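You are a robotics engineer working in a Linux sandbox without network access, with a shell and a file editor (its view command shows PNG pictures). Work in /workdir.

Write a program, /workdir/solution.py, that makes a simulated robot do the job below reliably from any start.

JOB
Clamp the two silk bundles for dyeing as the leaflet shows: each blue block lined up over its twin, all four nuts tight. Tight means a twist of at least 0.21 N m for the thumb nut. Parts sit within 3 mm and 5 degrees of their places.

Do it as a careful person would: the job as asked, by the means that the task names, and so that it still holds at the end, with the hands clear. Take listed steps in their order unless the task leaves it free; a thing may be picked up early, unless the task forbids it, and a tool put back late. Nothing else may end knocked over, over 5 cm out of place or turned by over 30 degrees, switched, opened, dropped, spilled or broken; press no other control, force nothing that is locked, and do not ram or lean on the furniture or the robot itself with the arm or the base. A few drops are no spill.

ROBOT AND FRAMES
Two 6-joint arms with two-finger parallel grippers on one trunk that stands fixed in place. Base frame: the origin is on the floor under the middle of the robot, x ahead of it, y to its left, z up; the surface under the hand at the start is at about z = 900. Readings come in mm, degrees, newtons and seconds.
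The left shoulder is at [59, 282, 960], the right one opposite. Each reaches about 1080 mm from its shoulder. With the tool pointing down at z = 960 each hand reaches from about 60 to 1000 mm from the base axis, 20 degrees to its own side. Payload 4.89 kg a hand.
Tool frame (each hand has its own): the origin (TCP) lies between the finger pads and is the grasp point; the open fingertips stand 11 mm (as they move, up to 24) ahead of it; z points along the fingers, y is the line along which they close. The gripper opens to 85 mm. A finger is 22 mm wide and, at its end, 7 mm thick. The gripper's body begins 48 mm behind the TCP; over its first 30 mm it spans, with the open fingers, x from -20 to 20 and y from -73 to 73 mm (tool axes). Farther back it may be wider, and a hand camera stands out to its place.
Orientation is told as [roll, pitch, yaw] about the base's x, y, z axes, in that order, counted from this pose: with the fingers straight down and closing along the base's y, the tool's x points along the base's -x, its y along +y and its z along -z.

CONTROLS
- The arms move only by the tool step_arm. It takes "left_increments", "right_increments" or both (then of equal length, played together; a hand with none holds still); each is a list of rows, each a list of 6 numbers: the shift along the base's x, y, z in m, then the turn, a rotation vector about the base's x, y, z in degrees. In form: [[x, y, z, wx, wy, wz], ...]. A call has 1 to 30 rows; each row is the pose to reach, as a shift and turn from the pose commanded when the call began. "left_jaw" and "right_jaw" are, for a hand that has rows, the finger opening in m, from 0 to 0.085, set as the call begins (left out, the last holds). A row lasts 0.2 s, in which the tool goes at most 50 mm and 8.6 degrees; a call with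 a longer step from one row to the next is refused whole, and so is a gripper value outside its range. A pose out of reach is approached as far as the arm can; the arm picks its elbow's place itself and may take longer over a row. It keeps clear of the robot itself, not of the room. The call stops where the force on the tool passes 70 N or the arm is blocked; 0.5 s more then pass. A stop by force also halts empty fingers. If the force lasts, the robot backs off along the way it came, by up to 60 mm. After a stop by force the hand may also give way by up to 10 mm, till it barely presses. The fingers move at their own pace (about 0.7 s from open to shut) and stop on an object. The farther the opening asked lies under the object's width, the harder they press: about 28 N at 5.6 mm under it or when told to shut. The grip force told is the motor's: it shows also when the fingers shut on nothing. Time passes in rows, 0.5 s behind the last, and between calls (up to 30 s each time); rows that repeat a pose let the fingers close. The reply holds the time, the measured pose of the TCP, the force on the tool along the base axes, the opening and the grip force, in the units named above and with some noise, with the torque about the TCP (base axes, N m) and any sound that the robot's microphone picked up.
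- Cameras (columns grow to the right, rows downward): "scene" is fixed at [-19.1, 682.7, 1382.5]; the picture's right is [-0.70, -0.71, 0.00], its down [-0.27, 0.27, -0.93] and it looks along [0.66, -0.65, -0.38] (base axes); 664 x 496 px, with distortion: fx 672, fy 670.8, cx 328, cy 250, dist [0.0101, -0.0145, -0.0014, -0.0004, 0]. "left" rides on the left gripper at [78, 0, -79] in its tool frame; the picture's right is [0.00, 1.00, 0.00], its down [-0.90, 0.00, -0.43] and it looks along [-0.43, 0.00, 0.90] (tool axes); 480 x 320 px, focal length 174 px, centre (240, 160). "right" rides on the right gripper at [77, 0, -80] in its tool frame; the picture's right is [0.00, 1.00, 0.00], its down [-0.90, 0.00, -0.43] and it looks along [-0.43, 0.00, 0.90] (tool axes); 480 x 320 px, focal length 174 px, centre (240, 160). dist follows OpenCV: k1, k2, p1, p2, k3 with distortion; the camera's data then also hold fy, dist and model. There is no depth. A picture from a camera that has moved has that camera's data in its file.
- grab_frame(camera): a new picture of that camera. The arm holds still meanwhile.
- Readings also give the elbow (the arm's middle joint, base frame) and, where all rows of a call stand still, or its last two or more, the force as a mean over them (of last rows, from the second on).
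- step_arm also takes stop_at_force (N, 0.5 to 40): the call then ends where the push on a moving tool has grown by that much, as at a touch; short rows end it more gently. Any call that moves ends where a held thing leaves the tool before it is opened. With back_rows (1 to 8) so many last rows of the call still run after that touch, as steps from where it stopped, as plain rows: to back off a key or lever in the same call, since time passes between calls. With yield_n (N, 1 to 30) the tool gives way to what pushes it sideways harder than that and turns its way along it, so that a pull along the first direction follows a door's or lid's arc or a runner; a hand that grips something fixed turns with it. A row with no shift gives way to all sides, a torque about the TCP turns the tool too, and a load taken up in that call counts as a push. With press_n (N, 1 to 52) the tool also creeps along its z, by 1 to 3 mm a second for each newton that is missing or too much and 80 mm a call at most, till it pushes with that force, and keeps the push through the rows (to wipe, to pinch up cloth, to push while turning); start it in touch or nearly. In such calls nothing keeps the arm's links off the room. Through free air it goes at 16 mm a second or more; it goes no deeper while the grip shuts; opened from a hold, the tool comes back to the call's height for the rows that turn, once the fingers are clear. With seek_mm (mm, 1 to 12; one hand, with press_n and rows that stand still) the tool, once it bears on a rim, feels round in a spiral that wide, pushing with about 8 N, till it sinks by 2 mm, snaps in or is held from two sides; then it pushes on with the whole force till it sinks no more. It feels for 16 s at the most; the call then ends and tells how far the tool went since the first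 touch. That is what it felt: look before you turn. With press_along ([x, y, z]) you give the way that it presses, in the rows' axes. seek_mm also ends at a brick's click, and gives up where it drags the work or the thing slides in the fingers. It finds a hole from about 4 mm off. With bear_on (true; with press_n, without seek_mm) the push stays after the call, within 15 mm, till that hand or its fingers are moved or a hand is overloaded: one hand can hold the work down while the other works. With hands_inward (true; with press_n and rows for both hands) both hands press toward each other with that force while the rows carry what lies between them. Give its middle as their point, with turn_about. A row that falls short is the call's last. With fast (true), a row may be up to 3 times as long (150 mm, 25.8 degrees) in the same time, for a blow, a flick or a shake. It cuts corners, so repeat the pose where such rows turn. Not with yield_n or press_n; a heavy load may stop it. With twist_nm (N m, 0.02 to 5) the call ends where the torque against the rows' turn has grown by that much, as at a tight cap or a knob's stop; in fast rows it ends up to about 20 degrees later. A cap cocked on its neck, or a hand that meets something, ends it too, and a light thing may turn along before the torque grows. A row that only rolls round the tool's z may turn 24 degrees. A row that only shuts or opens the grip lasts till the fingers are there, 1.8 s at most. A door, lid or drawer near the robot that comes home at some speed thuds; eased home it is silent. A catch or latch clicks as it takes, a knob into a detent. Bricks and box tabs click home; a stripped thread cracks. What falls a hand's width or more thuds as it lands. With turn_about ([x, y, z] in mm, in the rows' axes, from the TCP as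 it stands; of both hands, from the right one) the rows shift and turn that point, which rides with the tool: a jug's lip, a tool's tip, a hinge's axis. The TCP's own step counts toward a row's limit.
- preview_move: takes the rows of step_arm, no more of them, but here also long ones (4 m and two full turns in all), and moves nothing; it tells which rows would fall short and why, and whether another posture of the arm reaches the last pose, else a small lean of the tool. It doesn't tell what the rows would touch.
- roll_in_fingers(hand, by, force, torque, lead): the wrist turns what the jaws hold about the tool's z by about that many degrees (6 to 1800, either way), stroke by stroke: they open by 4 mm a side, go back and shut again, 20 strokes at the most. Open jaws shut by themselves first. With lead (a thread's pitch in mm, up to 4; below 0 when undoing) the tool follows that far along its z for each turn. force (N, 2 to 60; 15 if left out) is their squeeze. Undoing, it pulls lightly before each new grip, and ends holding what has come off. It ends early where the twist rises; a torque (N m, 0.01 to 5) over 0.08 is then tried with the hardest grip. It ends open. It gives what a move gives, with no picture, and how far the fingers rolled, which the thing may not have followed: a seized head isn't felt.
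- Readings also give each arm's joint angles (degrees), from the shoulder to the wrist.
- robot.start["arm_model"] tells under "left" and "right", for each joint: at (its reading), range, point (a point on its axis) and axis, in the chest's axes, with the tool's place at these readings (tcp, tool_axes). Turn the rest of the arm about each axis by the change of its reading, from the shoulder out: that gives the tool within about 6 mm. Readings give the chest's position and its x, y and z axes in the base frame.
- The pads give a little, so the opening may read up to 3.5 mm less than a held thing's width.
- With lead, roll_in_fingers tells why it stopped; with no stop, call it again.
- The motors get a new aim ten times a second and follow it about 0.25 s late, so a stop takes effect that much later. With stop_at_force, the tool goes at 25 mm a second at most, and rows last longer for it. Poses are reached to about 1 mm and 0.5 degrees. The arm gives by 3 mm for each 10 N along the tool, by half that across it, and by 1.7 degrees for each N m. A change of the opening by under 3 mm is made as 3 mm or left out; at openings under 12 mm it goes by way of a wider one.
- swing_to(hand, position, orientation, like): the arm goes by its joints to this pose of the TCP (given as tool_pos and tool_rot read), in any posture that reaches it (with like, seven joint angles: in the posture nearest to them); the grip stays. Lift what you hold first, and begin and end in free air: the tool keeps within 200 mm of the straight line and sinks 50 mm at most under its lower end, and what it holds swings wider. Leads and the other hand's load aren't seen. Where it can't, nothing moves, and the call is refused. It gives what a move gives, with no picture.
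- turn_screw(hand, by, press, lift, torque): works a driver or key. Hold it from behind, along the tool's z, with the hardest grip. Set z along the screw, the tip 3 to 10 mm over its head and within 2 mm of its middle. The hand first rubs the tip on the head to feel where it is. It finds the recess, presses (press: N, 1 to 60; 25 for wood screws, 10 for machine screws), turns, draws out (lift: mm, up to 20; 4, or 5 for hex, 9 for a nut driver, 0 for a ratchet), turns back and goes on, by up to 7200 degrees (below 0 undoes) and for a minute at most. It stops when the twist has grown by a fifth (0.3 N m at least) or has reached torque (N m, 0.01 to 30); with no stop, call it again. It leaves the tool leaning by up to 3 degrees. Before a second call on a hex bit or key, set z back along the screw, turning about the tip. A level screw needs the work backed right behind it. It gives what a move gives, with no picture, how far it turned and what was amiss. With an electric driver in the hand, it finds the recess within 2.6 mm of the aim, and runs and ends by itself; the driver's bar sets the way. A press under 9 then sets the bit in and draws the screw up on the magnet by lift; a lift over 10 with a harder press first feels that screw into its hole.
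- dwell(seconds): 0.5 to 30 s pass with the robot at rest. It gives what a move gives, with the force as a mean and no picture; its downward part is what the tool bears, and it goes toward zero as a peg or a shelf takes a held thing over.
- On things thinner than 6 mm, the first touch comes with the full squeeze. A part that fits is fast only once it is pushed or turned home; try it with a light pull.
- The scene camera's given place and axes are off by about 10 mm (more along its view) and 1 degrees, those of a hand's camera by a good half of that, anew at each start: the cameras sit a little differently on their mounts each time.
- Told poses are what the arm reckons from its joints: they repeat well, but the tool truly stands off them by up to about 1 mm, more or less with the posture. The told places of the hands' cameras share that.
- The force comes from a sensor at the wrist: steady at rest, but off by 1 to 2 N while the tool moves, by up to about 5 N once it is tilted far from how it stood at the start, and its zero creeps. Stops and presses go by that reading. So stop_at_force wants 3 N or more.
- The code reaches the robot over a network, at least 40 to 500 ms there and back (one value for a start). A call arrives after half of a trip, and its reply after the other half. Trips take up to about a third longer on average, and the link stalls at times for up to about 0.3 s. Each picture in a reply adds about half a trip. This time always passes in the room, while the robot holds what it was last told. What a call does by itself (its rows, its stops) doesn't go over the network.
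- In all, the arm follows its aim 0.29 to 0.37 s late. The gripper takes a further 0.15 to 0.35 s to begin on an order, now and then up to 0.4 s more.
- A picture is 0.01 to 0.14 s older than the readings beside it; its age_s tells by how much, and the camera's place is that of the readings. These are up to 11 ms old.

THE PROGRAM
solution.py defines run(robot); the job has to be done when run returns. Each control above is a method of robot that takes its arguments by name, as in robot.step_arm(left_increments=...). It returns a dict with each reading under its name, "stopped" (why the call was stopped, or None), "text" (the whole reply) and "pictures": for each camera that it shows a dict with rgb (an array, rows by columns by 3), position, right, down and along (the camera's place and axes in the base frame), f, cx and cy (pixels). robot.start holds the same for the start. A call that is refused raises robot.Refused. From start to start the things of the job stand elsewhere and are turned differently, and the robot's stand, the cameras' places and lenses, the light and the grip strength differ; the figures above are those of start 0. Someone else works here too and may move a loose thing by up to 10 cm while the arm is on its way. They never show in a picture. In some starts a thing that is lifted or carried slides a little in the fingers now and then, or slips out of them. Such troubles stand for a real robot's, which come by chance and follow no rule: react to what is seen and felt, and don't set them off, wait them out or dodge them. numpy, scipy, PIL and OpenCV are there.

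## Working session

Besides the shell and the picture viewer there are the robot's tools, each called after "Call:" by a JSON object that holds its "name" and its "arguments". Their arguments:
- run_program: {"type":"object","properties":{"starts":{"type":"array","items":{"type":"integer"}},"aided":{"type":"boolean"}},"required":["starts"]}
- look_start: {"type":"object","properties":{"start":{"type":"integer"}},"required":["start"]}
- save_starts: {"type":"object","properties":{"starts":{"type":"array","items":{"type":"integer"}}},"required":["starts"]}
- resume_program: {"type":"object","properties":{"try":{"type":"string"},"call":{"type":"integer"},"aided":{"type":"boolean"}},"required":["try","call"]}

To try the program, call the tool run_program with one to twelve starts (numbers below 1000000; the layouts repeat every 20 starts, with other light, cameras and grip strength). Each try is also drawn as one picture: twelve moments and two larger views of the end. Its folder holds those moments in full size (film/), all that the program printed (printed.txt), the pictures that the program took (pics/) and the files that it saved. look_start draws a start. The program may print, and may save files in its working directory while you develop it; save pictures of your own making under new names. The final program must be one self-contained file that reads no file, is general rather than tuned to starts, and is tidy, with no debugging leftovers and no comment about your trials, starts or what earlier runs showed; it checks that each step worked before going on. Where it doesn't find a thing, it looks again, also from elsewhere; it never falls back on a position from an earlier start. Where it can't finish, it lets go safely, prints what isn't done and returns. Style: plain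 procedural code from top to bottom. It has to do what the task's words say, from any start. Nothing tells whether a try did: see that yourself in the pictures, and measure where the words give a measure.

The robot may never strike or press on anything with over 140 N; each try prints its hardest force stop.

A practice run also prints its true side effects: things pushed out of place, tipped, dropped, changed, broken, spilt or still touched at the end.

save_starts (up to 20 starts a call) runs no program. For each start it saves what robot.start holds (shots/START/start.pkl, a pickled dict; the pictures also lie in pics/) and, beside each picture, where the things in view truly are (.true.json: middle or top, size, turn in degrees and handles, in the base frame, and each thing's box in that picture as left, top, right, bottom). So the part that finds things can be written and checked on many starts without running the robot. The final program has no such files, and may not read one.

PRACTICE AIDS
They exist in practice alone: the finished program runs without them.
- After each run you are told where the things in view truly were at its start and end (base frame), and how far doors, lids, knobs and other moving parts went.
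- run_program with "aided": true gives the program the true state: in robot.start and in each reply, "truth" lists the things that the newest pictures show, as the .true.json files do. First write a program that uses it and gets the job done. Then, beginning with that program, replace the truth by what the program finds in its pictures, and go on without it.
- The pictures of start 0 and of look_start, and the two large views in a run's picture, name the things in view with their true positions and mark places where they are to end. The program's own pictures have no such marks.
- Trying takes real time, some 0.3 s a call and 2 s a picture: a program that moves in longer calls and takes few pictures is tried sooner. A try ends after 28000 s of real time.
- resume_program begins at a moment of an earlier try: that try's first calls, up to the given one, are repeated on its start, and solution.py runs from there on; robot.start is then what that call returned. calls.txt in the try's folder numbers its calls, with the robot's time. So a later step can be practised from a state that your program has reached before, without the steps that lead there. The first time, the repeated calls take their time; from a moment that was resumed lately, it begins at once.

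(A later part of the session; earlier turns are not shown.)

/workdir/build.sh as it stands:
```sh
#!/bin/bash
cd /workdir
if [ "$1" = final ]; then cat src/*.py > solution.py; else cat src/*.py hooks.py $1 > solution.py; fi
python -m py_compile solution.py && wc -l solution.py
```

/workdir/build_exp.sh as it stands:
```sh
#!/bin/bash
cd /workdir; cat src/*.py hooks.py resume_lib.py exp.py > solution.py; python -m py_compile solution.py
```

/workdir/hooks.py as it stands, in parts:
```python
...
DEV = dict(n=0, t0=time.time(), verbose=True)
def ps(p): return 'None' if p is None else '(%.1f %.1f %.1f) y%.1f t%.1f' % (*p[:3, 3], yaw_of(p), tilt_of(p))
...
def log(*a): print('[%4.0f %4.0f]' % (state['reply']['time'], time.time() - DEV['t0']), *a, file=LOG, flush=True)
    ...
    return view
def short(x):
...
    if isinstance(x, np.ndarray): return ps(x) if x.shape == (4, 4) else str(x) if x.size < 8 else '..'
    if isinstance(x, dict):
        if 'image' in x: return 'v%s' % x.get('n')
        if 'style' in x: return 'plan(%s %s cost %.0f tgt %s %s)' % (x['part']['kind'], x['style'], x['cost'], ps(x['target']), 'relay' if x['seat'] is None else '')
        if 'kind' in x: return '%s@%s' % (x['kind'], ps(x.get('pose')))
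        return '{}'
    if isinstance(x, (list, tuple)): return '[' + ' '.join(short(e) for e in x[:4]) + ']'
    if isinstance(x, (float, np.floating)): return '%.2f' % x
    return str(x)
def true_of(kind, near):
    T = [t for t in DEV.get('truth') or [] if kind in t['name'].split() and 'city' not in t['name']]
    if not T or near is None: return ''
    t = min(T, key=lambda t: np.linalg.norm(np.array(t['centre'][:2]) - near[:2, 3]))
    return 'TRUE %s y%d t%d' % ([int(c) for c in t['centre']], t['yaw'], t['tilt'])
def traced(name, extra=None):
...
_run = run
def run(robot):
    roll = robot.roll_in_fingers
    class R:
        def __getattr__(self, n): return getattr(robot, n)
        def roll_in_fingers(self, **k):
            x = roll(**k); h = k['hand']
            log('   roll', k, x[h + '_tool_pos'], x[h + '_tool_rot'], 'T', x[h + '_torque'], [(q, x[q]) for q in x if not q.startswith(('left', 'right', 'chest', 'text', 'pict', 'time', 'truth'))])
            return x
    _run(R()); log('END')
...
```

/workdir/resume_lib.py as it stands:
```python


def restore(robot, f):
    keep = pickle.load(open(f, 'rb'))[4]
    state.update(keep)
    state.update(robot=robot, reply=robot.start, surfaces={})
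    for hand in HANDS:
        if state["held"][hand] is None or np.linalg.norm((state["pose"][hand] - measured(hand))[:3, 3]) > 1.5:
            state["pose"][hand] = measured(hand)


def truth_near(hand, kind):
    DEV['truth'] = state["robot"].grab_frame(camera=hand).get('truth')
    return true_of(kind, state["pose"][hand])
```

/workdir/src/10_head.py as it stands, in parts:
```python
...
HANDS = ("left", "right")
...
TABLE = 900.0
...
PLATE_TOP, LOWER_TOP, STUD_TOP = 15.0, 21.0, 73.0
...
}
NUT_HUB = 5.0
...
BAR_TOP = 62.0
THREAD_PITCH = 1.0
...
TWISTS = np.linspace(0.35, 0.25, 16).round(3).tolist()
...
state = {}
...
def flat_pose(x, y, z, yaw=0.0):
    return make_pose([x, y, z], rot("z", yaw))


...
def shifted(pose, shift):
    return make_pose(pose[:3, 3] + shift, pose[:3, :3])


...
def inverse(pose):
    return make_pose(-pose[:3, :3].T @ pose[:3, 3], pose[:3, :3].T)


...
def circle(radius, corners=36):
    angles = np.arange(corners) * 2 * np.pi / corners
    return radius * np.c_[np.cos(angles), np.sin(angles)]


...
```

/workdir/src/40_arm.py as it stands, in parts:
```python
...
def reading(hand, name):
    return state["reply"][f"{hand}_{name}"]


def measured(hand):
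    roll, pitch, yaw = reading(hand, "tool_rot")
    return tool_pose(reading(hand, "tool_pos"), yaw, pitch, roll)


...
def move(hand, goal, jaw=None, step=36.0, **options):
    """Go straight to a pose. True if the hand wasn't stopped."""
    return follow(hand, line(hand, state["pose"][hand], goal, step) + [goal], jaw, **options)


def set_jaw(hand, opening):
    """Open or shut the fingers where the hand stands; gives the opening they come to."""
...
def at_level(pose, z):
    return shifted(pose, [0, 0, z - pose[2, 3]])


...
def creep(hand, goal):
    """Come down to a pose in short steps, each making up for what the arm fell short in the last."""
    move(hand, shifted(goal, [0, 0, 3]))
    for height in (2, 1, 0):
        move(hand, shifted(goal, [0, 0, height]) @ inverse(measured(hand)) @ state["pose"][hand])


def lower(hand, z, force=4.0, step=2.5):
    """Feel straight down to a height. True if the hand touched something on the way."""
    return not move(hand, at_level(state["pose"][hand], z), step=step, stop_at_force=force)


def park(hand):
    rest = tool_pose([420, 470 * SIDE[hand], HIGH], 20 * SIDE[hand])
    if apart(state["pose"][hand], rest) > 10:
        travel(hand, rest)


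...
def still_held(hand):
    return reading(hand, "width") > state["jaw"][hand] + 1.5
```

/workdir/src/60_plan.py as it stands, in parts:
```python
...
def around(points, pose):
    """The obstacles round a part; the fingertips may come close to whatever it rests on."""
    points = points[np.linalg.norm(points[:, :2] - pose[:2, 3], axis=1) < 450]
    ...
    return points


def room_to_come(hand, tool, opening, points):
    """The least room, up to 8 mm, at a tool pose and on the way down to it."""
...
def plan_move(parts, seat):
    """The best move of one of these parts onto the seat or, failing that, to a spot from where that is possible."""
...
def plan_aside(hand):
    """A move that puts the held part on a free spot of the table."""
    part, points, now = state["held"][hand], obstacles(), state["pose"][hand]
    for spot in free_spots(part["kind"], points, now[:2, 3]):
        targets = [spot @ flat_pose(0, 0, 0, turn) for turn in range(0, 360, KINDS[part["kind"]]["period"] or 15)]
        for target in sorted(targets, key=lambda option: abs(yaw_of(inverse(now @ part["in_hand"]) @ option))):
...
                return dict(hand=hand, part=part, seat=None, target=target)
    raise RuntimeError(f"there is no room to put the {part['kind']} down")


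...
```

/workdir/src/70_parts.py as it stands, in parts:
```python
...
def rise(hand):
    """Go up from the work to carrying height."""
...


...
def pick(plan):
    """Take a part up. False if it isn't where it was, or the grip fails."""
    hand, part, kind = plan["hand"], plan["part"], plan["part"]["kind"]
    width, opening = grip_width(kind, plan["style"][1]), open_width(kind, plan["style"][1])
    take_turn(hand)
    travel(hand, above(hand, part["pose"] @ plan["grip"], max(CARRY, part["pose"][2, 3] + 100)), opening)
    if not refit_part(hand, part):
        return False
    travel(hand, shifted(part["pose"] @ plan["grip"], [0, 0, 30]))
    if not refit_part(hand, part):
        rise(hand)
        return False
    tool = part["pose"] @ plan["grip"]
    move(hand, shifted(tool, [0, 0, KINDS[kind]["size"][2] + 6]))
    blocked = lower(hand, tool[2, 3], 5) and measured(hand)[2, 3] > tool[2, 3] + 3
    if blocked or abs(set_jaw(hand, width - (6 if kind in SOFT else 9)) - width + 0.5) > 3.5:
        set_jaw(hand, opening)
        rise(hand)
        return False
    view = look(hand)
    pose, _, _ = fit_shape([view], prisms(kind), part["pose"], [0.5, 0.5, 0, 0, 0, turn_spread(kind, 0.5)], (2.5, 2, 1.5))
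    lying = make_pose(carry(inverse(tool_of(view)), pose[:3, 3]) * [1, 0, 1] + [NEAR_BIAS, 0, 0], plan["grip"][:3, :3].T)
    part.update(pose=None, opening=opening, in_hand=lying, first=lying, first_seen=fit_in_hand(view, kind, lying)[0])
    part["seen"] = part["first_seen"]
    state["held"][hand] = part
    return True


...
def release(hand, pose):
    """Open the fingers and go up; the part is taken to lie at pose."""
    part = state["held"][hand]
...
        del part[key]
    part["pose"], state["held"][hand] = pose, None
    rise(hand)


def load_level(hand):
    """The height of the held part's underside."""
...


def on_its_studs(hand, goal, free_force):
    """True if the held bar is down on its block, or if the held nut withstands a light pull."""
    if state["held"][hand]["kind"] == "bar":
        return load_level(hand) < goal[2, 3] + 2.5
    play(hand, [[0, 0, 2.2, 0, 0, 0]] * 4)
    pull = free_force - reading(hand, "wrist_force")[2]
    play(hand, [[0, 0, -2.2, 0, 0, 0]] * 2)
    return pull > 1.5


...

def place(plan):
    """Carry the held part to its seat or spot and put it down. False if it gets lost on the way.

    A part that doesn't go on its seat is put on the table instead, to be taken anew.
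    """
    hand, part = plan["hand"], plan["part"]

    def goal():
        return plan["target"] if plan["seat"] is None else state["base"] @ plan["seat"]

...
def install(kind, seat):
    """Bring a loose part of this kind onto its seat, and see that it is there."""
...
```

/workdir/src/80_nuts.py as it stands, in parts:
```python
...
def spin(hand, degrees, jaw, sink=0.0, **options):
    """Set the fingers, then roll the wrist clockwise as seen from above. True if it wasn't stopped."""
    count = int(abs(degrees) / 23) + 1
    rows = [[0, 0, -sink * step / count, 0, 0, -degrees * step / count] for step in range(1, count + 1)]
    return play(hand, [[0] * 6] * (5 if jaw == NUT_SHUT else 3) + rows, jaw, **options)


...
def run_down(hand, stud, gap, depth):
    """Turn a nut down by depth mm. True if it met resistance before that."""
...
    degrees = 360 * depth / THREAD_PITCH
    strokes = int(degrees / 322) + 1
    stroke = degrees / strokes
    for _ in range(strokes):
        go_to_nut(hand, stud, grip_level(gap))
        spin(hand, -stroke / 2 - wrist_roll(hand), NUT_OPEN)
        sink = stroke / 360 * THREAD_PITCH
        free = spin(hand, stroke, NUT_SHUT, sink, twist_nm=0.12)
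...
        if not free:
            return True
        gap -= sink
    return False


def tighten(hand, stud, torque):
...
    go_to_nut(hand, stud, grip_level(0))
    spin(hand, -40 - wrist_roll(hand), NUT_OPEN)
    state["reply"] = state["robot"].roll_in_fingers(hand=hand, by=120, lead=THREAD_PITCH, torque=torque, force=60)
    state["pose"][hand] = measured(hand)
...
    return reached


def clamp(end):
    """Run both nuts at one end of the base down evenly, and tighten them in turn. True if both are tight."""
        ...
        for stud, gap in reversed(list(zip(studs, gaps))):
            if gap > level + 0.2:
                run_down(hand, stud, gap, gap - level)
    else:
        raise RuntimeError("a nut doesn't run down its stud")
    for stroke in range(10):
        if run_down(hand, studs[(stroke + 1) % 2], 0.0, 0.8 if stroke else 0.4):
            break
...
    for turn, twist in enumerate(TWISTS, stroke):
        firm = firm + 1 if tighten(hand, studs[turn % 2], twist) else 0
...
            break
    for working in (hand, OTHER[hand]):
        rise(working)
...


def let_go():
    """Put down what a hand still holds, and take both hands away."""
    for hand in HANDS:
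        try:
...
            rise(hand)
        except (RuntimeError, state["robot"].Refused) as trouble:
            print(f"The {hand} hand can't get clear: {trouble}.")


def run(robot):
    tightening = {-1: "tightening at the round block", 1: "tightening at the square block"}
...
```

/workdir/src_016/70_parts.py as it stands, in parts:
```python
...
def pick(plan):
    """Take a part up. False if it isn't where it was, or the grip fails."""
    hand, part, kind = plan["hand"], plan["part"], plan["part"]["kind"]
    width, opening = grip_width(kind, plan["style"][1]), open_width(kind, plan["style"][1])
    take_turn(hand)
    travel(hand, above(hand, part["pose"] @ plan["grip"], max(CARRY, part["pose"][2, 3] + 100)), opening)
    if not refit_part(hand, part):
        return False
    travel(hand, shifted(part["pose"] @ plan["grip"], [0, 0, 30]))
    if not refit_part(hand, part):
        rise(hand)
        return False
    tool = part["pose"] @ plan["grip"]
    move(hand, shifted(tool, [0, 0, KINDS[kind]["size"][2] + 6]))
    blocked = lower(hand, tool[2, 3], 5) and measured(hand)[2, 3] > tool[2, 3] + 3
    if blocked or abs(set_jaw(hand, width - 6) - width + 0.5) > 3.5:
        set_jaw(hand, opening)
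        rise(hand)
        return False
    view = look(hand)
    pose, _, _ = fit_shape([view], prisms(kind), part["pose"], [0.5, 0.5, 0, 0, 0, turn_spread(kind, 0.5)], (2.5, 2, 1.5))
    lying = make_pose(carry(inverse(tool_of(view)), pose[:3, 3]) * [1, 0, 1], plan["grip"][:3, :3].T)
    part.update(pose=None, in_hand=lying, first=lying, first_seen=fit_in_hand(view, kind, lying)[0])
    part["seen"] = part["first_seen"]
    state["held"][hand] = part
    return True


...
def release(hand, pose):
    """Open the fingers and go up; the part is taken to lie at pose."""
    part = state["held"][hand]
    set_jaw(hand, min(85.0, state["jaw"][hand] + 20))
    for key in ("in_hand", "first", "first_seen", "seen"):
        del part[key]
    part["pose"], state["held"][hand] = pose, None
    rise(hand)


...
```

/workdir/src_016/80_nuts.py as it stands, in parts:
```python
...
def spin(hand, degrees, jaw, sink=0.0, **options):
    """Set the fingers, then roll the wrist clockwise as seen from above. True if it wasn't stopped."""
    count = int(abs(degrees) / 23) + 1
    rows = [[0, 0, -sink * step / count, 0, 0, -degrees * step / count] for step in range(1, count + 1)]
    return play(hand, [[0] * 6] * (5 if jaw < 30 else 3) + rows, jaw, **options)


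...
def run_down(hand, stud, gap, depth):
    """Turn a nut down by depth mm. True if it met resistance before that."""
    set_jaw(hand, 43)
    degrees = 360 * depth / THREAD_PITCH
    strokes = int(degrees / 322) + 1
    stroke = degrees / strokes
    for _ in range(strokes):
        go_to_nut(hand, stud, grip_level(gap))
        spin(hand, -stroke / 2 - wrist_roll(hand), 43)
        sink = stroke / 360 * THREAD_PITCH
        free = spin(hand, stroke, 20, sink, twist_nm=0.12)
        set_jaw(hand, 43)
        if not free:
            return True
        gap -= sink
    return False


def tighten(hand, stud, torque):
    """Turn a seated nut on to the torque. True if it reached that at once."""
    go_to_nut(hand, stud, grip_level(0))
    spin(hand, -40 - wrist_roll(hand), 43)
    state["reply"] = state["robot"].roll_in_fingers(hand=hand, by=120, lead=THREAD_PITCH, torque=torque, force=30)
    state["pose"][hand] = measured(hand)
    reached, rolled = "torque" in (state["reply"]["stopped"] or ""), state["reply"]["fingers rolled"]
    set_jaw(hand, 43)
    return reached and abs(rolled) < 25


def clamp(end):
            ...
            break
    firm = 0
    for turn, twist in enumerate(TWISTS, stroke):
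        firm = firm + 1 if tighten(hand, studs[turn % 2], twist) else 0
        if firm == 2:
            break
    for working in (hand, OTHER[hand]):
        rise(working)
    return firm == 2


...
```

```bash
cd /workdir && grep -c plan_aside src/60_plan.py src/70_parts.py && python - <<'EOF'
def sub(f,a,b):
    s=open(f).read(); assert s.count(a)==1,(f,a,s.count(a)); open(f,'w').write(s.replace(a,b))
H='src/10_head.py'; P='src/70_parts.py'; N='src/80_nuts.py'; L='src/60_plan.py'
sub(L,'''            opening = min(85.0, state["jaw"][hand] + RELEASE)
            if room_to_come(hand, target @ inverse(part["in_hand"]), opening, around(points, target)) > 0:''','''            if room_to_come(hand, target @ inverse(part["in_hand"]), part["opening"], around(points, target)) > 0:''')
sub(P,'''    part.update(pose=None, in_hand=lying, first=lying, first_seen''','''    part.update(pose=None, opening=opening, in_hand=lying, first=lying, first_seen''')
sub(P,'''    set_jaw(hand, min(85.0, state["jaw"][hand] + 20))
    for key in ("in_hand", "first", "first_seen", "seen"):''','''    set_jaw(hand, part["opening"])
    for key in ("opening", "in_hand", "first", "first_seen", "seen"):''')
s=open(N).read()
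a=s.index('def let_go'); b=s.index('def run(robot)')
s=s[:a]+'''def let_go():
    """Put down what a hand still holds, and take both hands away."""
    for hand in HANDS:
        try:
            if state["held"][hand] and not (still_held(hand) and place(plan_aside(hand))):
                release(hand, None)
            if 0 < state["jaw"][hand] < NUT_OPEN:
                set_jaw(hand, NUT_OPEN)
            rise(hand)
        except (RuntimeError, state["robot"].Refused) as trouble:
            print(f"The {hand} hand can't get clear: {trouble}.")


'''+s[b:]
s=s.replace(', 43)',', NUT_OPEN)').replace('spin(hand, stroke, 20, sink','spin(hand, stroke, NUT_SHUT, sink').replace('(5 if jaw < 30 else 3)','(5 if jaw == NUT_SHUT else 3)')
open(N,'w').write(s)
sub(H,'NUT_HUB = 5.0\n','NUT_HUB = 5.0\nNUT_OPEN, NUT_SHUT = 43.0, 20.0  # finger openings for turning a nut\n')
sub(N,'''    """Turn a seated nut on to the torque. True if it reached that at once."""''','''    """Turn a seated nut on. True if the twist rose to the torque."""''')
sub(N,'''    reached, rolled = "torque" in (state["reply"]["stopped"] or ""), state["reply"]["fingers rolled"]
    set_jaw(hand, NUT_OPEN)
    return reached and abs(rolled) < 25''','''    reached = "rose to the torque" in (state["reply"]["stopped"] or "")
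    set_jaw(hand, NUT_OPEN)
    return reached''')
sub(N,'''    firm = 0
    for turn, twist in enumerate(TWISTS, stroke):
        firm = firm + 1 if tighten(hand, studs[turn % 2], twist) else 0
        if firm == 2:
            break''','''    firm = 0  # tightening one nut can slacken the other, so both have to hold on a second visit
    for turn, twist in enumerate(TWISTS, stroke):
        firm = firm + 1 if tighten(hand, studs[turn % 2], twist) else 0
        if firm == 4:
            break''')
sub(N,'return firm == 2','return firm == 4')
sub(N,'force=30)','force=60)')
EOF
cat >> hooks.py <<'EOF'
traced('on_its_studs', lambda h, g, f: 'free %.1f' % f); traced('plan_aside')
_tighten = tighten
def tighten(hand, stud, torque):
    r = _tighten(hand, stud, torque)
    if 'truth' in state['robot'].start:
        DEV['truth'] = state["robot"].grab_frame(camera=hand).get('truth'); log('   nut', stud, true_of('nut', state['pose'][hand]))
    return r
_play2 = play
def play(hand, rows, jaw=None, **o):
    r = _play2(hand, rows, jaw, **o)
    if len(rows) == 4 and rows[0][2] == 2.2: log('   pull', reading(hand, 'wrist_force'), ps(measured(hand)))
    return r
EOF
sed -i "s/def short(x):/def short(x):\n    if isinstance(x, dict) and 'target' in x and 'style' not in x: return 'aside(%s)' % ps(x['target'])/" hooks.py
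./build.sh; grep -n -E "install nut|find_base_again" runs/016_start138/log.txt | cut -c1-100; grep -n "look" runs/016_start138/log.txt | awk '$2+0>395 && $2+0<450' | cut -c1-100;  grep -E " (400|401|402|438|439|440)\.[0-9] s" runs/016_start138/calls.txt
```

```text
src/60_plan.py:1
src/70_parts.py:1
1525 solution.py
204:[ 337  331] install nut (-135.0 0.0 67.6) y-0.0 t0.0 -> None 
230:[ 369  356] install nut (-35.0 0.0 67.6) y-0.0 t0.0 -> None 
256:[ 400  382] install nut (35.0 0.0 67.6) y-0.0 t0.0 -> None 
282:[ 438  410] install nut (135.0 0.0 67.6) y-0.0 t0.0 -> None 
285:[ 440  412] find_base_again right -> None 
349:[1005 1432] find_base_again left -> None 
253:[ 400  382] look 73 left (654.5 35.6 1029.6) y-14.8 t0.0 w 43.9
258:[ 409  387] look 74 right (567.0 -60.4 1024.4) y30.2 t0.1 w 43.9
260:[ 411  388] look 75 right (567.7 -59.7 956.4) y30.2 t0.1 w 43.9
263:[ 418  394] look 76 right (567.9 -59.8 926.1) y30.2 t0.1 w 29.6
266:[ 423  398] look 77 right (655.6 -63.2 1025.0) y15.7 t0.2 w 29.6
270:[ 425  400] look 78 right (654.9 -63.2 1008.9) y15.2 t0.2 w 29.6
279:[ 438  410] look 79 right (655.3 -63.0 1028.9) y15.2 t0.2 w 43.9
283:[ 440  412] look 80 right (643.9 41.2 1119.6) y0.1 t0.4 w 85.2
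267 400.4 s step_arm
268 400.6 s grab_frame
294 438.1 s grab_frame
295 440.0 s step_arm
296 440.2 s grab_frame
```

```bash
cd /workdir && cat > exp.py <<'EOF'


def run(robot):
    restore(robot, '/workdir/runs/016_start138/v074.pkl')
    for hand in HANDS:
        state["pose"][hand], state["jaw"][hand] = measured(hand), reading(hand, "width")
    roll = robot.roll_in_fingers
    class R:
        def __getattr__(self, n): return getattr(robot, n)
        def roll_in_fingers(self, **k):
            x = roll(**k); h = k['hand']
            log('   roll', k, x[h + '_tool_pos'], x[h + '_tool_rot'], 'T', x[h + '_torque'], [(q, x[q]) for q in x if not q.startswith(('left', 'right', 'chest', 'text', 'pict', 'time', 'truth'))])
            return x
    state["robot"] = R()
    install("nut", flat_pose(135, 0, 67.6))
    print(clamp(-1), clamp(1))
    for hand in HANDS:
        park(hand)
EOF
./build_exp.sh
```

```text
(no output)
```

Call:
{"name": "resume_program", "arguments": {"try": "runs/016_start138", "call": 268, "aided": true}}

```text
start 138: the program crashed; ended at 845 s after 334 calls; force stops 0; side effects: none; picture: runs/021_start138/film.png
truly, at the start (base frame, mm): dye clamp base middle [655.0, 70.0, 936.0], turned -90.0 degrees; white silk bundle middle [645.0, -161.0, 907.0], turned 27.0 degrees; round resist block middle [795.0, -173.0, 907.0], turned -78.0 degrees; clamp bar middle [794.0, 176.0, 906.0], turned -83.0 degrees; yellow silk bundle middle [702.0, 294.0, 907.0], turned 23.0 degrees; square resist block middle [696.0, 451.0, 907.0], turned 99.0 degrees; clamp bar middle [751.0, -38.0, 906.0], turned 87.0 degrees; thumb nut middle [564.0, 236.0, 908.0], turned 33.0 degrees; thumb nut middle [740.0, 219.0, 908.0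], turned 104.0 degrees; thumb nut middle [568.0, -62.0, 908.0], turned -54.0 degrees; thumb nut middle [552.0, 139.0, 908.0], turned 117.0 degrees; dyeing leaflet middle [687.0, -430.0, 1033.0], turned -90.0 degrees
truly, at the end (base frame, mm): dye clamp base middle [652.0, 72.0, 936.0], turned -91.0 degrees; white silk bundle middle [654.0, 155.0, 928.0], turned -91.0 degrees; round resist block middle [654.0, 156.0, 942.0], turned -93.0 degrees; clamp bar middle [653.0, 156.0, 956.0], turned -90.0 degrees; yellow silk bundle middle [654.0, -15.0, 928.0], turned 90.0 degrees; square resist block middle [653.0, -14.0, 942.0], turned 90.0 degrees; clamp bar middle [651.0, -14.0, 956.0], turned -91.0 degrees; thumb nut middle [654.0, 207.0, 976.0], turned 7.0 degrees; thumb nut middle [652.0, 37.0, 976.0], turned 118.0 degrees; thumb nut middle [640.0, -138.0, 908.0], turned 140.0 degrees; thumb nut middle [653.0, 107.0, 976.0], turned 115.0 degrees; dyeing leaflet middle [687.0, -430.0, 1033.0], turned -90.0 degrees
Traceback (most recent call last):
  File "solution.py", line 1554, in run
    install("nut", flat_pose(135, 0, 67.6))
    ~~~~~~~^^^^^^^^^^^^^^^^^^^^^^^^^^^^^^^^
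  File "solution.py", line 1477, in g
    try: r = f(*a, **k)
             ~^^^^^^^^^
  File "solution.py", line 1282, in install
    raise RuntimeError(f"the {kind} doesn't come to sit on its place")
RuntimeError: the nut doesn't come to sit on its place
```

```bash
cd /workdir && grep -E "pull|on_its|load_level|stop_at_force': 9|plan_move|plan_aside|put_on|\] place|\] pick" runs/021_start138/log.txt | sed -E 's/\["stopped in (row [0-9]+).*/\1/' | cut -c1-190 | head -44
```

```text
[ 401  324] plan_move [nut@(567.3 -60.5 900.0) y-0.0 t0.0] (135.0 0.0 67.6) y-0.0 t0.0 -> plan(nut ('right', False, 0, 0) cost -1 tgt (654.9 -63.9 967.6) y-14.8 t0.0 ) 
[ 418  338] pick plan(nut ('right', False, 0, 0) cost -1 tgt (654.9 -63.9 967.6) y-14.8 t0.0 ) -> True 
[ 433  355]    play right 10 {'stop_at_force': 9} (656.1 -63.2 995.2) y14.6 t0.4 F [0.1, 0.4, -0.3] T [-0.08, -0.05, -0.02] w 29.6 row 10
[ 435  357]    pull [-0.6, -0.2, -1.3] (656.4 -63.3 997.3) y14.7 t0.5
[ 436  359] on_its_studs right (653.9 -63.5 967.6) y-15.0 t0.0 -1.10 -> False free -1.1
[ 436  359] load_level right -> 967.74 
[ 436  359] put_on_studs right (653.9 -63.5 967.6) y-15.0 t0.0 -> False 
[ 436  359] plan_aside right -> aside((672.0 -138.0 900.0) y-15.0 t0.0) 
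[ 451  375] load_level right -> 899.92 
[ 457  379] place plan(nut ('right', False, 0, 0) cost -1 tgt (672.0 -138.0 900.0) y-15.0 t0.0 relay) -> True 
[ 457  380] plan_move [nut@(672.0 -138.0 900.0) y-15.0 t0.0] (135.0 0.0 67.6) y-0.0 t0.0 -> plan(nut ('right', False, 0, 0) cost -0 tgt (653.9 -63.5 967.6) y45.0 t0.0 ) 
[ 469  390] pick plan(nut ('right', False, 0, 0) cost -0 tgt (653.9 -63.5 967.6) y45.0 t0.0 ) -> True 
[ 486  409]    play right 10 {'stop_at_force': 9} (654.5 -63.2 994.5) y15.0 t0.2 F [-0.6, 0.4, -0.4] T [-0.07, -0.17, 0.01] w 27.6 row 10
[ 487  411]    pull [-0.9, 0.1, -1.0] (654.8 -63.2 996.7) y15.0 t0.2
[ 488  413] on_its_studs right (654.1 -63.1 967.6) y45.1 t0.0 -0.60 -> False free -0.6
[ 488  413] load_level right -> 968.12 
[ 488  413] put_on_studs right (654.1 -63.1 967.6) y45.1 t0.0 -> False 
[ 488  413] plan_aside right -> aside((640.0 -138.0 900.0) y45.0 t0.0) 
[ 502  430] load_level right -> 900.57 
[ 507  433] place plan(nut ('right', False, 0, 0) cost -0 tgt (640.0 -138.0 900.0) y45.0 t0.0 relay) -> True 
[ 507  433] plan_move [nut@(640.0 -138.0 900.0) y45.0 t0.0] (135.0 0.0 67.6) y-0.0 t0.0 -> plan(nut ('right', False, 0, 0) cost -1 tgt (654.1 -63.1 967.6) y15.1 t0.0 ) 
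[ 518  442] pick plan(nut ('right', False, 0, 0) cost -1 tgt (654.1 -63.1 967.6) y15.1 t0.0 ) -> True 
[ 534  460]    play right 10 {'stop_at_force': 9} (654.2 -63.2 993.9) y15.1 t0.1 F [-0.5, 0.1, -0.3] T [0.03, -0.13, 0.02] w 29.6 row 10
[ 536  462]    pull [-1.4, 0.3, -1.0] (654.0 -63.1 996.0) y15.1 t0.0
[ 537  464] on_its_studs right (653.5 -63.0 967.6) y15.0 t0.0 -0.40 -> False free -0.4
[ 537  464] load_level right -> 967.51 
[ 537  464] put_on_studs right (653.5 -63.0 967.6) y15.0 t0.0 -> False 
[ 537  464] plan_aside right -> aside((640.0 -138.0 900.0) y15.0 t0.0) 
[ 551  480] load_level right -> 900.38 
[ 555  484] place plan(nut ('right', False, 0, 0) cost -1 tgt (640.0 -138.0 900.0) y15.0 t0.0 relay) -> True 
[ 555  484] plan_move [nut@(640.0 -138.0 900.0) y15.0 t0.0] (135.0 0.0 67.6) y-0.0 t0.0 -> plan(nut ('right', False, 0, 0) cost -1 tgt (653.5 -63.0 967.6) y-15.0 t0.0 ) 
[ 567  493] pick plan(nut ('right', False, 0, 0) cost -1 tgt (653.5 -63.0 967.6) y-15.0 t0.0 ) -> True 
[ 583  511]    play right 10 {'stop_at_force': 9} (653.7 -62.7 994.3) y15.1 t0.3 F [-0.5, -0.5, 0.5] T [0.02, -0.02, -0.01] w 29.6 row 10
[ 584  513]    pull [-0.9, 0.2, -0.8] (653.7 -63.0 996.5) y15.1 t0.3
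[ 585  514] on_its_studs right (653.1 -62.8 967.6) y-15.2 t0.0 -0.40 -> False free -0.4
[ 585  514] load_level right -> 967.90 
[ 585  514] put_on_studs right (653.1 -62.8 967.6) y-15.2 t0.0 -> False 
[ 585  514] plan_aside right -> aside((640.0 -138.0 900.0) y-15.0 t0.0) 
[ 599  529] load_level right -> 900.53 
[ 604  532] place plan(nut ('right', False, 0, 0) cost -1 tgt (640.0 -138.0 900.0) y-15.0 t0.0 relay) -> True 
[ 604  533] plan_move [nut@(640.0 -138.0 900.0) y-15.0 t0.0] (135.0 0.0 67.6) y-0.0 t0.0 -> plan(nut ('right', False, 0, 0) cost -1 tgt (653.1 -62.8 967.6) y-45.2 t0.0 ) 
[ 616  543] pick plan(nut ('right', False, 0, 0) cost -1 tgt (653.1 -62.8 967.6) y-45.2 t0.0 ) -> True 
[ 631  564]    play right 10 {'stop_at_force': 9} (652.5 -62.7 994.0) y14.7 t0.1 F [-0.8, 0.2, 0.0] T [-0.03, -0.04, -0.01] w 27.9 row 10
[ 633  567]    pull [-0.5, 0.4, -0.9] (652.6 -62.8 996.0) y14.7 t0.2
```

```bash
cd /workdir && python - <<'EOF'
def sub(f,a,b):
    s=open(f).read(); assert s.count(a)==1,(f,a,s.count(a)); open(f,'w').write(s.replace(a,b))
P='src/70_parts.py'
s=open(P).read()
a=s.index('def on_its_studs'); b=s.index('def place(')
s=s[:a]+'''def start_nut(hand, free_force):
    """Give the held nut a part turn. True if it then withstands a light pull, as it does once its thread has caught."""
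    for _ in range(2):
        play(hand, [[0, 0, -0.8, 0, 0, -turn] for turn in (0, 5, 10, 15, 20, 20)])
        play(hand, [[0, 0, 2.8, 0, 0, 0]] * 4)
        pull = free_force - reading(hand, "wrist_force")[2]
        play(hand, [[0, 0, -2, 0, 0, 0]] * 2)
        if pull > 1.5:
            return True
    return False


def put_on_studs(hand, goal):
    """Let a bar or nut down over its studs; if it lands on their tips, try beside that. True if it went on."""
    tool = goal @ inverse(state["held"][hand]["in_hand"])
    over_tips = shifted(tool, [0, 0, TABLE + STUD_TOP + 2.5 - goal[2, 3]])
    for aside in [np.zeros(2), *circle(1.0, 6)[[3, 0, 4, 2, 1, 5]], np.zeros(2)]:
        move(hand, at_level(state["pose"][hand], over_tips[2, 3] + 3))
        creep(hand, shifted(over_tips, tool[:3, :2] @ aside))
        free_force = reading(hand, "wrist_force")[2]
        lower(hand, tool[2, 3] - 5, 9, 1.5)
        if load_level(hand) < goal[2, 3] + 2.5 or not still_held(hand):
            break
    else:
        play(hand, np.zeros((3, 6)), press_n=8, seek_mm=4)
    down = load_level(hand) < goal[2, 3] + 2.5
    return down and (state["held"][hand]["kind"] == "bar" or start_nut(hand, free_force))


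'''+s[b:]
open(P,'w').write(s)
sub('hooks.py',"traced('on_its_studs', lambda h, g, f: 'free %.1f' % f)","traced('start_nut')")
sub('hooks.py',"rows[0][2] == 2.2","rows[0][2] == 2.8")
sub('exp.py','''    install("nut", flat_pose(135, 0, 67.6))
''','''    plan = plan_move([part for part in state["parts"] if part["kind"] == "nut" and "on_base" not in part], flat_pose(135, 0, 67.6))
    pick(plan)
    hand = plan["hand"]
    global plan_aside
    def plan_aside(hand): raise RuntimeError("not caught")
    place(plan)
    plan["part"]["on_base"] = inverse(state["base"]) @ plan["part"].pop("pose")
''')
EOF
./build_exp.sh
```

```text
(no output)
```

Call:
{"name": "resume_program", "arguments": {"try": "runs/016_start138", "call": 268, "aided": true}}

```text
start 138: the program ran to its end; ended at 1148 s after 297 calls; force stops 0; side effects: none; picture: runs/022_start138/film.png
truly, at the start (base frame, mm): dye clamp base middle [655.0, 70.0, 936.0], turned -90.0 degrees; white silk bundle middle [645.0, -161.0, 907.0], turned 27.0 degrees; round resist block middle [795.0, -173.0, 907.0], turned -78.0 degrees; clamp bar middle [794.0, 176.0, 906.0], turned -83.0 degrees; yellow silk bundle middle [702.0, 294.0, 907.0], turned 23.0 degrees; square resist block middle [696.0, 451.0, 907.0], turned 99.0 degrees; clamp bar middle [751.0, -38.0, 906.0], turned 87.0 degrees; thumb nut middle [564.0, 236.0, 908.0], turned 33.0 degrees; thumb nut middle [740.0, 219.0, 908.0], turned 104.0 degrees; thumb nut middle [568.0, -62.0, 908.0], turned -54.0 degrees; thumb nut middle [552.0, 139.0, 908.0], turned 117.0 degrees; dyeing leaflet middle [687.0, -430.0, 1033.0], turned -90.0 degrees
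truly, at the end (base frame, mm): dye clamp base middle [653.0, 71.0, 936.0], turned -90.0 degrees; white silk bundle middle [654.0, 155.0, 928.0], turned -90.0 degrees; round resist block middle [654.0, 156.0, 942.0], turned -93.0 degrees; clamp bar middle [653.0, 156.0, 956.0], turned -90.0 degrees; yellow silk bundle middle [653.0, -15.0, 928.0], turned 90.0 degrees; square resist block middle [653.0, -14.0, 942.0], turned 90.0 degrees; clamp bar middle [652.0, -14.0, 956.0], turned -90.0 degrees; thumb nut middle [653.0, 206.0, 970.0], turned -2.0 degrees; thumb nut middle [653.0, 36.0, 970.0], turned 80.0 degrees; thumb nut middle [653.0, -64.0, 970.0], turned -57.0 degrees; thumb nut middle [653.0, 106.0, 970.0], turned 91.0 degrees; dyeing leaflet middle [687.0, -430.0, 1033.0], turned -90.0 degrees
True True
```

```bash
cd /workdir; grep -E "pull|start_nut|load_level" runs/022_start138/log.txt | cut -c1-150; grep -E "roll|  nut " runs/022_start138/log.txt | sed -E "s/\{'hand.*'torque': ([0-9.]+).*T \[[^]]*\]/\1/" | cut -c1-170
```

```text
[ 433   31] load_level right -> 967.77 
[ 433   31] load_level right -> 967.77 
[ 437   37]    pull [-0.5, 0.7, -5.0] (654.7 -63.5 995.0) y-5.1 t0.2
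[ 438   38] start_nut right -0.90 -> True 
[ 696  529]    roll 0.35 [('stopped', 'the twist at the wrist rose to the torque asked for'), ('fingers rolled', 78.0), ('strokes', 3)]
[ 717  534]    nut -35.0 TRUE [654, 106, 970] y91 t0
[ 725  580]    roll 0.343 [('stopped', 'the twist at the wrist rose to the torque asked for'), ('fingers rolled', 1.0), ('strokes', 2)]
[ 740  582]    nut -135.0 TRUE [653, 206, 970] y1 t0
[ 746  623]    roll 0.337 [('stopped', 'the twist at the wrist rose to the torque asked for'), ('fingers rolled', 0.0), ('strokes', 2)]
[ 762  627]    nut -35.0 TRUE [653, 106, 970] y90 t0
[ 768  668]    roll 0.33 [('stopped', 'the twist at the wrist rose to the torque asked for'), ('fingers rolled', 9.0), ('strokes', 2)]
[ 783  670]    nut -135.0 TRUE [653, 206, 970] y-2 t0
[1046 1206]    roll 0.35 [('stopped', 'the twist at the wrist rose to the torque asked for'), ('fingers rolled', 41.0), ('strokes', 2)]
[1064 1208]    nut 35.0 TRUE [653, 36, 970] y80 t0
[1070 1258]    roll 0.343 [('stopped', 'the twist at the wrist rose to the torque asked for'), ('fingers rolled', 36.0), ('strokes', 2)]
[1087 1261]    nut 135.0 TRUE [653, -64, 970] y-53 t0
[1093 1302]    roll 0.337 [('stopped', 'the twist at the wrist rose to the torque asked for'), ('fingers rolled', 9.0), ('strokes', 2)]
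[1108 1305]    nut 35.0 TRUE [653, 36, 970] y80 t0
[1114 1350]    roll 0.33 [('stopped', 'the twist at the wrist rose to the torque asked for'), ('fingers rolled', 0.0), ('strokes', 2)]
[1131 1355]    nut 135.0 TRUE [653, -64, 970] y-57 t0
```

```bash
cd /workdir && ./build.sh
```

```text
1527 solution.py
```

Call:
{"name": "run_program", "arguments": {"starts": [200,204,205,209,212,214]}}

```text
start 200: the program ran to its end; ended at 1220 s after 589 calls; force stops 0; side effects: none; picture: runs/023_start200/film.png
truly, at the start (base frame, mm): dye clamp base middle [605.0, 70.0, 936.0], turned -90.0 degrees; white silk bundle middle [583.0, -147.0, 907.0], turned -20.0 degrees; round resist block middle [694.0, -171.0, 907.0], turned -180.0 degrees; clamp bar middle [755.0, 145.0, 906.0], turned -90.0 degrees; yellow silk bundle middle [551.0, 287.0, 907.0], turned 159.0 degrees; square resist block middle [721.0, 285.0, 907.0], turned -161.0 degrees; clamp bar middle [750.0, -63.0, 906.0], turned -95.0 degrees; thumb nut middle [734.0, 378.0, 908.0], turned 92.0 degrees; thumb nut middle [520.0, 162.0, 908.0], turned -93.0 degrees; thumb nut middle [692.0, 180.0, 908.0], turned 97.0 degrees; thumb nut middle [700.0, -1.0, 908.0], turned -179.0 degrees; dyeing leaflet middle [679.0, -450.0, 1033.0], turned -90.0 degrees
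truly, at the end (base frame, mm): dye clamp base middle [604.0, 71.0, 936.0], turned -90.0 degrees; white silk bundle middle [604.0, 157.0, 928.0], turned -90.0 degrees; round resist block middle [605.0, 156.0, 942.0], turned -165.0 degrees; clamp bar middle [605.0, 157.0, 956.0], turned -90.0 degrees; yellow silk bundle middle [605.0, -14.0, 928.0], turned -90.0 degrees; square resist block middle [603.0, -14.0, 942.0], turned -90.0 degrees; clamp bar middle [604.0, -14.0, 956.0], turned 90.0 degrees; thumb nut middle [604.0, 206.0, 970.0], turned 30.0 degrees; thumb nut middle [604.0, 106.0, 970.0], turned -101.0 degrees; thumb nut middle [604.0, 36.0, 970.0], turned 17.0 degrees; thumb nut middle [604.0, -64.0, 970.0], turned 158.0 degrees; dyeing leaflet middle [679.0, -450.0, 1033.0], turned -90.0 degrees
Both bundles are clamped and all four nuts are tight.

start 204: the program ran to its end; ended at 494 s after 288 calls; force stops 1, the hardest at 70 N; side effects: clamp bar0 is still touched; clamp nut3 is still touched; picture: runs/023_start204/film.png
truly, at the start (base frame, mm): dye clamp base middle [655.0, -30.0, 936.0], turned -90.0 degrees; white silk bundle middle [637.0, -249.0, 907.0], turned -143.0 degrees; round resist block middle [744.0, -301.0, 907.0], turned 92.0 degrees; clamp bar middle [767.0, 38.0, 906.0], turned -64.0 degrees; yellow silk bundle middle [622.0, 196.0, 907.0], turned -26.0 degrees; square resist block middle [734.0, 212.0, 907.0], turned 11.0 degrees; clamp bar middle [783.0, -130.0, 906.0], turned -106.0 degrees; thumb nut middle [604.0, 328.0, 908.0], turned -68.0 degrees; thumb nut middle [565.0, 69.0, 908.0], turned -26.0 degrees; thumb nut middle [780.0, -236.0, 908.0], turned 54.0 degrees; thumb nut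 middle [585.0, -333.0, 908.0], turned 74.0 degrees; dyeing leaflet middle [729.0, -550.0, 1033.0], turned -90.0 degrees
truly, at the end (base frame, mm): dye clamp base middle [746.0, -29.0, 936.0], turned -95.0 degrees; white silk bundle middle [755.0, 56.0, 928.0], turned 85.0 degrees; round resist block middle [755.0, 57.0, 943.0], turned 102.0 degrees; clamp bar middle [754.0, 56.0, 957.0], turned -95.0 degrees; yellow silk bundle middle [739.0, -115.0, 928.0], turned 85.0 degrees; square resist block middle [739.0, -114.0, 942.0], turned 84.0 degrees; clamp bar middle [739.0, -114.0, 956.0], turned -95.0 degrees; thumb nut middle [758.0, 105.0, 976.0], turned -108.0 degrees; thumb nut middle [565.0, 69.0, 908.0], turned -26.0 degrees; thumb nut middle [780.0, -236.0, 908.0], turned 54.0 degrees; thumb nut middle [749.0, 6.0, 976.0], turned 53.0 degrees; foam board middle [1145.0, 28.0, 903.0], turned -90.0 degrees
Stopped: the right hand was stopped on its way: stopped in row 4 (right hand): the force on the tool passed its limit at 70 N (the readings are from after the stop); the commanded pose is now the measured one.
The right hand can't get clear: the right hand was stopped on its way: stopped in row 4 (right hand): the held thing left the tool; the commanded pose is now the measured one.
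Not done: nut at -35 mm, nut at +35 mm, nut at +135 mm, tightening at the round block, tightening at the square block.

start 205: the program ran to its end; ended at 1264 s after 596 calls; force stops 0; side effects: none; picture: runs/023_start205/film.png
truly, at the start (base frame, mm): dye clamp base middle [550.0, -89.0, 936.0], turned -89.0 degrees; white silk bundle middle [508.0, -310.0, 907.0], turned -82.0 degrees; round resist block middle [584.0, -295.0, 907.0], turned 6.0 degrees; clamp bar middle [679.0, -8.0, 906.0], turned -73.0 degrees; yellow silk bundle middle [521.0, 174.0, 907.0], turned -133.0 degrees; square resist block middle [674.0, 200.0, 907.0], turned -74.0 degrees; clamp bar middle [702.0, -175.0, 906.0], turned -95.0 degrees; thumb nut middle [646.0, -113.0, 908.0], turned -34.0 degrees; thumb nut middle [521.0, 290.0, 908.0], turned -153.0 degrees; thumb nut middle [647.0, 134.0, 908.0], turned 173.0 degrees; thumb nut middle [676.0, -315.0, 908.0], turned -30.0 degrees; dyeing leaflet middle [619.0, -593.0, 1033.0], turned -92.0 degrees
truly, at the end (base frame, mm): dye clamp base middle [548.0, -89.0, 936.0], turned -89.0 degrees; white silk bundle middle [547.0, -5.0, 928.0], turned -90.0 degrees; round resist block middle [547.0, -5.0, 942.0], turned 6.0 degrees; clamp bar middle [547.0, -4.0, 956.0], turned -89.0 degrees; yellow silk bundle middle [549.0, -173.0, 928.0], turned -90.0 degrees; square resist block middle [549.0, -174.0, 942.0], turned -89.0 degrees; clamp bar middle [549.0, -173.0, 956.0], turned -89.0 degrees; thumb nut middle [547.0, -54.0, 970.0], turned -31.0 degrees; thumb nut middle [546.0, 46.0, 970.0], turned 163.0 degrees; thumb nut middle [548.0, -124.0, 970.0], turned 127.0 degrees; thumb nut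 middle [549.0, -224.0, 970.0], turned 92.0 degrees; dyeing leaflet middle [619.0, -593.0, 1033.0], turned -92.0 degrees; orange city block middle [527.0, 665.0, 912.0], turned -10.0 degrees; grey city block middle [623.0, 666.0, 912.0], turned 82.0 degrees
Both bundles are clamped and all four nuts are tight.

start 209: the program ran to its end; ended at 282 s after 135 calls; force stops 0; side effects: clamp silk0 on the floor; picture: runs/023_start209/film.png
truly, at the start (base frame, mm): dye clamp base middle [614.0, -31.0, 936.0], turned -89.0 degrees; white silk bundle middle [613.0, -257.0, 907.0], turned -91.0 degrees; round resist block middle [764.0, -265.0, 907.0], turned 55.0 degrees; clamp bar middle [771.0, 96.0, 906.0], turned -46.0 degrees; yellow silk bundle middle [674.0, 217.0, 907.0], turned 170.0 degrees; square resist block middle [723.0, 320.0, 907.0], turned -101.0 degrees; clamp bar middle [761.0, -129.0, 906.0], turned -130.0 degrees; thumb nut middle [749.0, 237.0, 908.0], turned 79.0 degrees; thumb nut middle [614.0, 301.0, 908.0], turned -114.0 degrees; thumb nut middle [710.0, -30.0, 908.0], turned 36.0 degrees; thumb nut middle [696.0, -252.0, 908.0], turned 105.0 degrees
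truly, at the end (base frame, mm): dye clamp base middle [614.0, -31.0, 936.0], turned -89.0 degrees; white silk bundle middle [772.0, 615.0, 7.0], turned 25.0 degrees; round resist block middle [764.0, -265.0, 907.0], turned 55.0 degrees; clamp bar middle [771.0, 96.0, 906.0], turned -46.0 degrees; yellow silk bundle middle [674.0, 217.0, 907.0], turned 170.0 degrees; square resist block middle [723.0, 320.0, 907.0], turned -101.0 degrees; clamp bar middle [761.0, -129.0, 906.0], turned -130.0 degrees; thumb nut middle [749.0, 237.0, 908.0], turned 79.0 degrees; thumb nut middle [614.0, 301.0, 908.0], turned -114.0 degrees; thumb nut middle [710.0, -30.0, 908.0], turned 36.0 degrees; thumb nut middle [696.0, -252.0, 908.0], turned 105.0 degrees
Stopped: no white is to be found.
Not done: white at -85 mm, yellow at +85 mm, round at -85 mm, square at +85 mm, bar at -85 mm, bar at +85 mm, nut at -135 mm, nut at -35 mm, nut at +35 mm, nut at +135 mm, tightening at the round block, tightening at the square block.

start 212: the program ran to its end; ended at 1239 s after 572 calls; force stops 0; side effects: none; picture: runs/023_start212/film.png
truly, at the start (base frame, mm): dye clamp base middle [546.0, -39.0, 936.0], turned -92.0 degrees; white silk bundle middle [518.0, -264.0, 907.0], turned -7.0 degrees; round resist block middle [687.0, -289.0, 907.0], turned 63.0 degrees; clamp bar middle [705.0, 5.0, 906.0], turned -87.0 degrees; yellow silk bundle middle [521.0, 260.0, 907.0], turned -177.0 degrees; square resist block middle [641.0, 206.0, 907.0], turned 25.0 degrees; clamp bar middle [705.0, -165.0, 906.0], turned -93.0 degrees; thumb nut middle [646.0, 18.0, 908.0], turned -96.0 degrees; thumb nut middle [648.0, -40.0, 908.0], turned -88.0 degrees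; thumb nut middle [564.0, 161.0, 908.0], turned 148.0 degrees; thumb nut middle [644.0, -152.0, 908.0], turned -83.0 degrees; dyeing leaflet middle [577.0, -587.0, 1033.0], turned -86.0 degrees
truly, at the end (base frame, mm): dye clamp base middle [543.0, -39.0, 936.0], turned -92.0 degrees; white silk bundle middle [547.0, 46.0, 928.0], turned -92.0 degrees; round resist block middle [547.0, 46.0, 942.0], turned 30.0 degrees; clamp bar middle [547.0, 45.0, 956.0], turned -93.0 degrees; yellow silk bundle middle [539.0, -124.0, 928.0], turned -93.0 degrees; square resist block middle [539.0, -124.0, 942.0], turned 87.0 degrees; clamp bar middle [540.0, -124.0, 956.0], turned 87.0 degrees; thumb nut middle [542.0, -74.0, 970.0], turned -110.0 degrees; thumb nut middle [545.0, -4.0, 970.0], turned -150.0 degrees; thumb nut middle [549.0, 96.0, 970.0], turned 172.0 degrees; thumb nut middle [537.0, -174.0, 970.0], turned -123.0 degrees; dyeing leaflet middle [577.0, -587.0, 1033.0], turned -86.0 degrees
Both bundles are clamped and all four nuts are tight.

start 214: the program ran to its end; ended at 1432 s after 612 calls; force stops 0; side effects: none; picture: runs/023_start214/film.png
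truly, at the start (base frame, mm): dye clamp base middle [585.0, 19.0, 936.0], turned 87.0 degrees; white silk bundle middle [541.0, -266.0, 907.0], turned 62.0 degrees; round resist block middle [638.0, -258.0, 907.0], turned 3.0 degrees; clamp bar middle [748.0, 39.0, 906.0], turned 91.0 degrees; yellow silk bundle middle [588.0, 300.0, 907.0], turned 62.0 degrees; square resist block middle [699.0, 187.0, 907.0], turned 74.0 degrees; clamp bar middle [708.0, -110.0, 906.0], turned -110.0 degrees; thumb nut middle [687.0, 88.0, 908.0], turned 18.0 degrees; thumb nut middle [687.0, 22.0, 908.0], turned -102.0 degrees; thumb nut middle [619.0, -196.0, 908.0], turned -97.0 degrees; thumb nut middle [701.0, -259.0, 908.0], turned 2.0 degrees; dyeing leaflet middle [679.0, -550.0, 1033.0], turned -90.0 degrees
truly, at the end (base frame, mm): dye clamp base middle [582.0, 19.0, 936.0], turned 88.0 degrees; white silk bundle middle [579.0, -65.0, 928.0], turned 87.0 degrees; round resist block middle [579.0, -67.0, 942.0], turned 1.0 degrees; clamp bar middle [584.0, 104.0, 956.0], turned 87.0 degrees; yellow silk bundle middle [586.0, 103.0, 928.0], turned -92.0 degrees; square resist block middle [585.0, 104.0, 942.0], turned -3.0 degrees; clamp bar middle [579.0, -66.0, 956.0], turned -92.0 degrees; thumb nut middle [583.0, 54.0, 970.0], turned 64.0 degrees; thumb nut middle [586.0, 154.0, 970.0], turned -148.0 degrees; thumb nut middle [577.0, -116.0, 970.0], turned -116.0 degrees; thumb nut middle [580.0, -16.0, 970.0], turned 74.0 degrees; dyeing leaflet middle [679.0, -550.0, 1033.0], turned -90.0 degrees
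Both bundles are clamped and all four nuts are tight.
```

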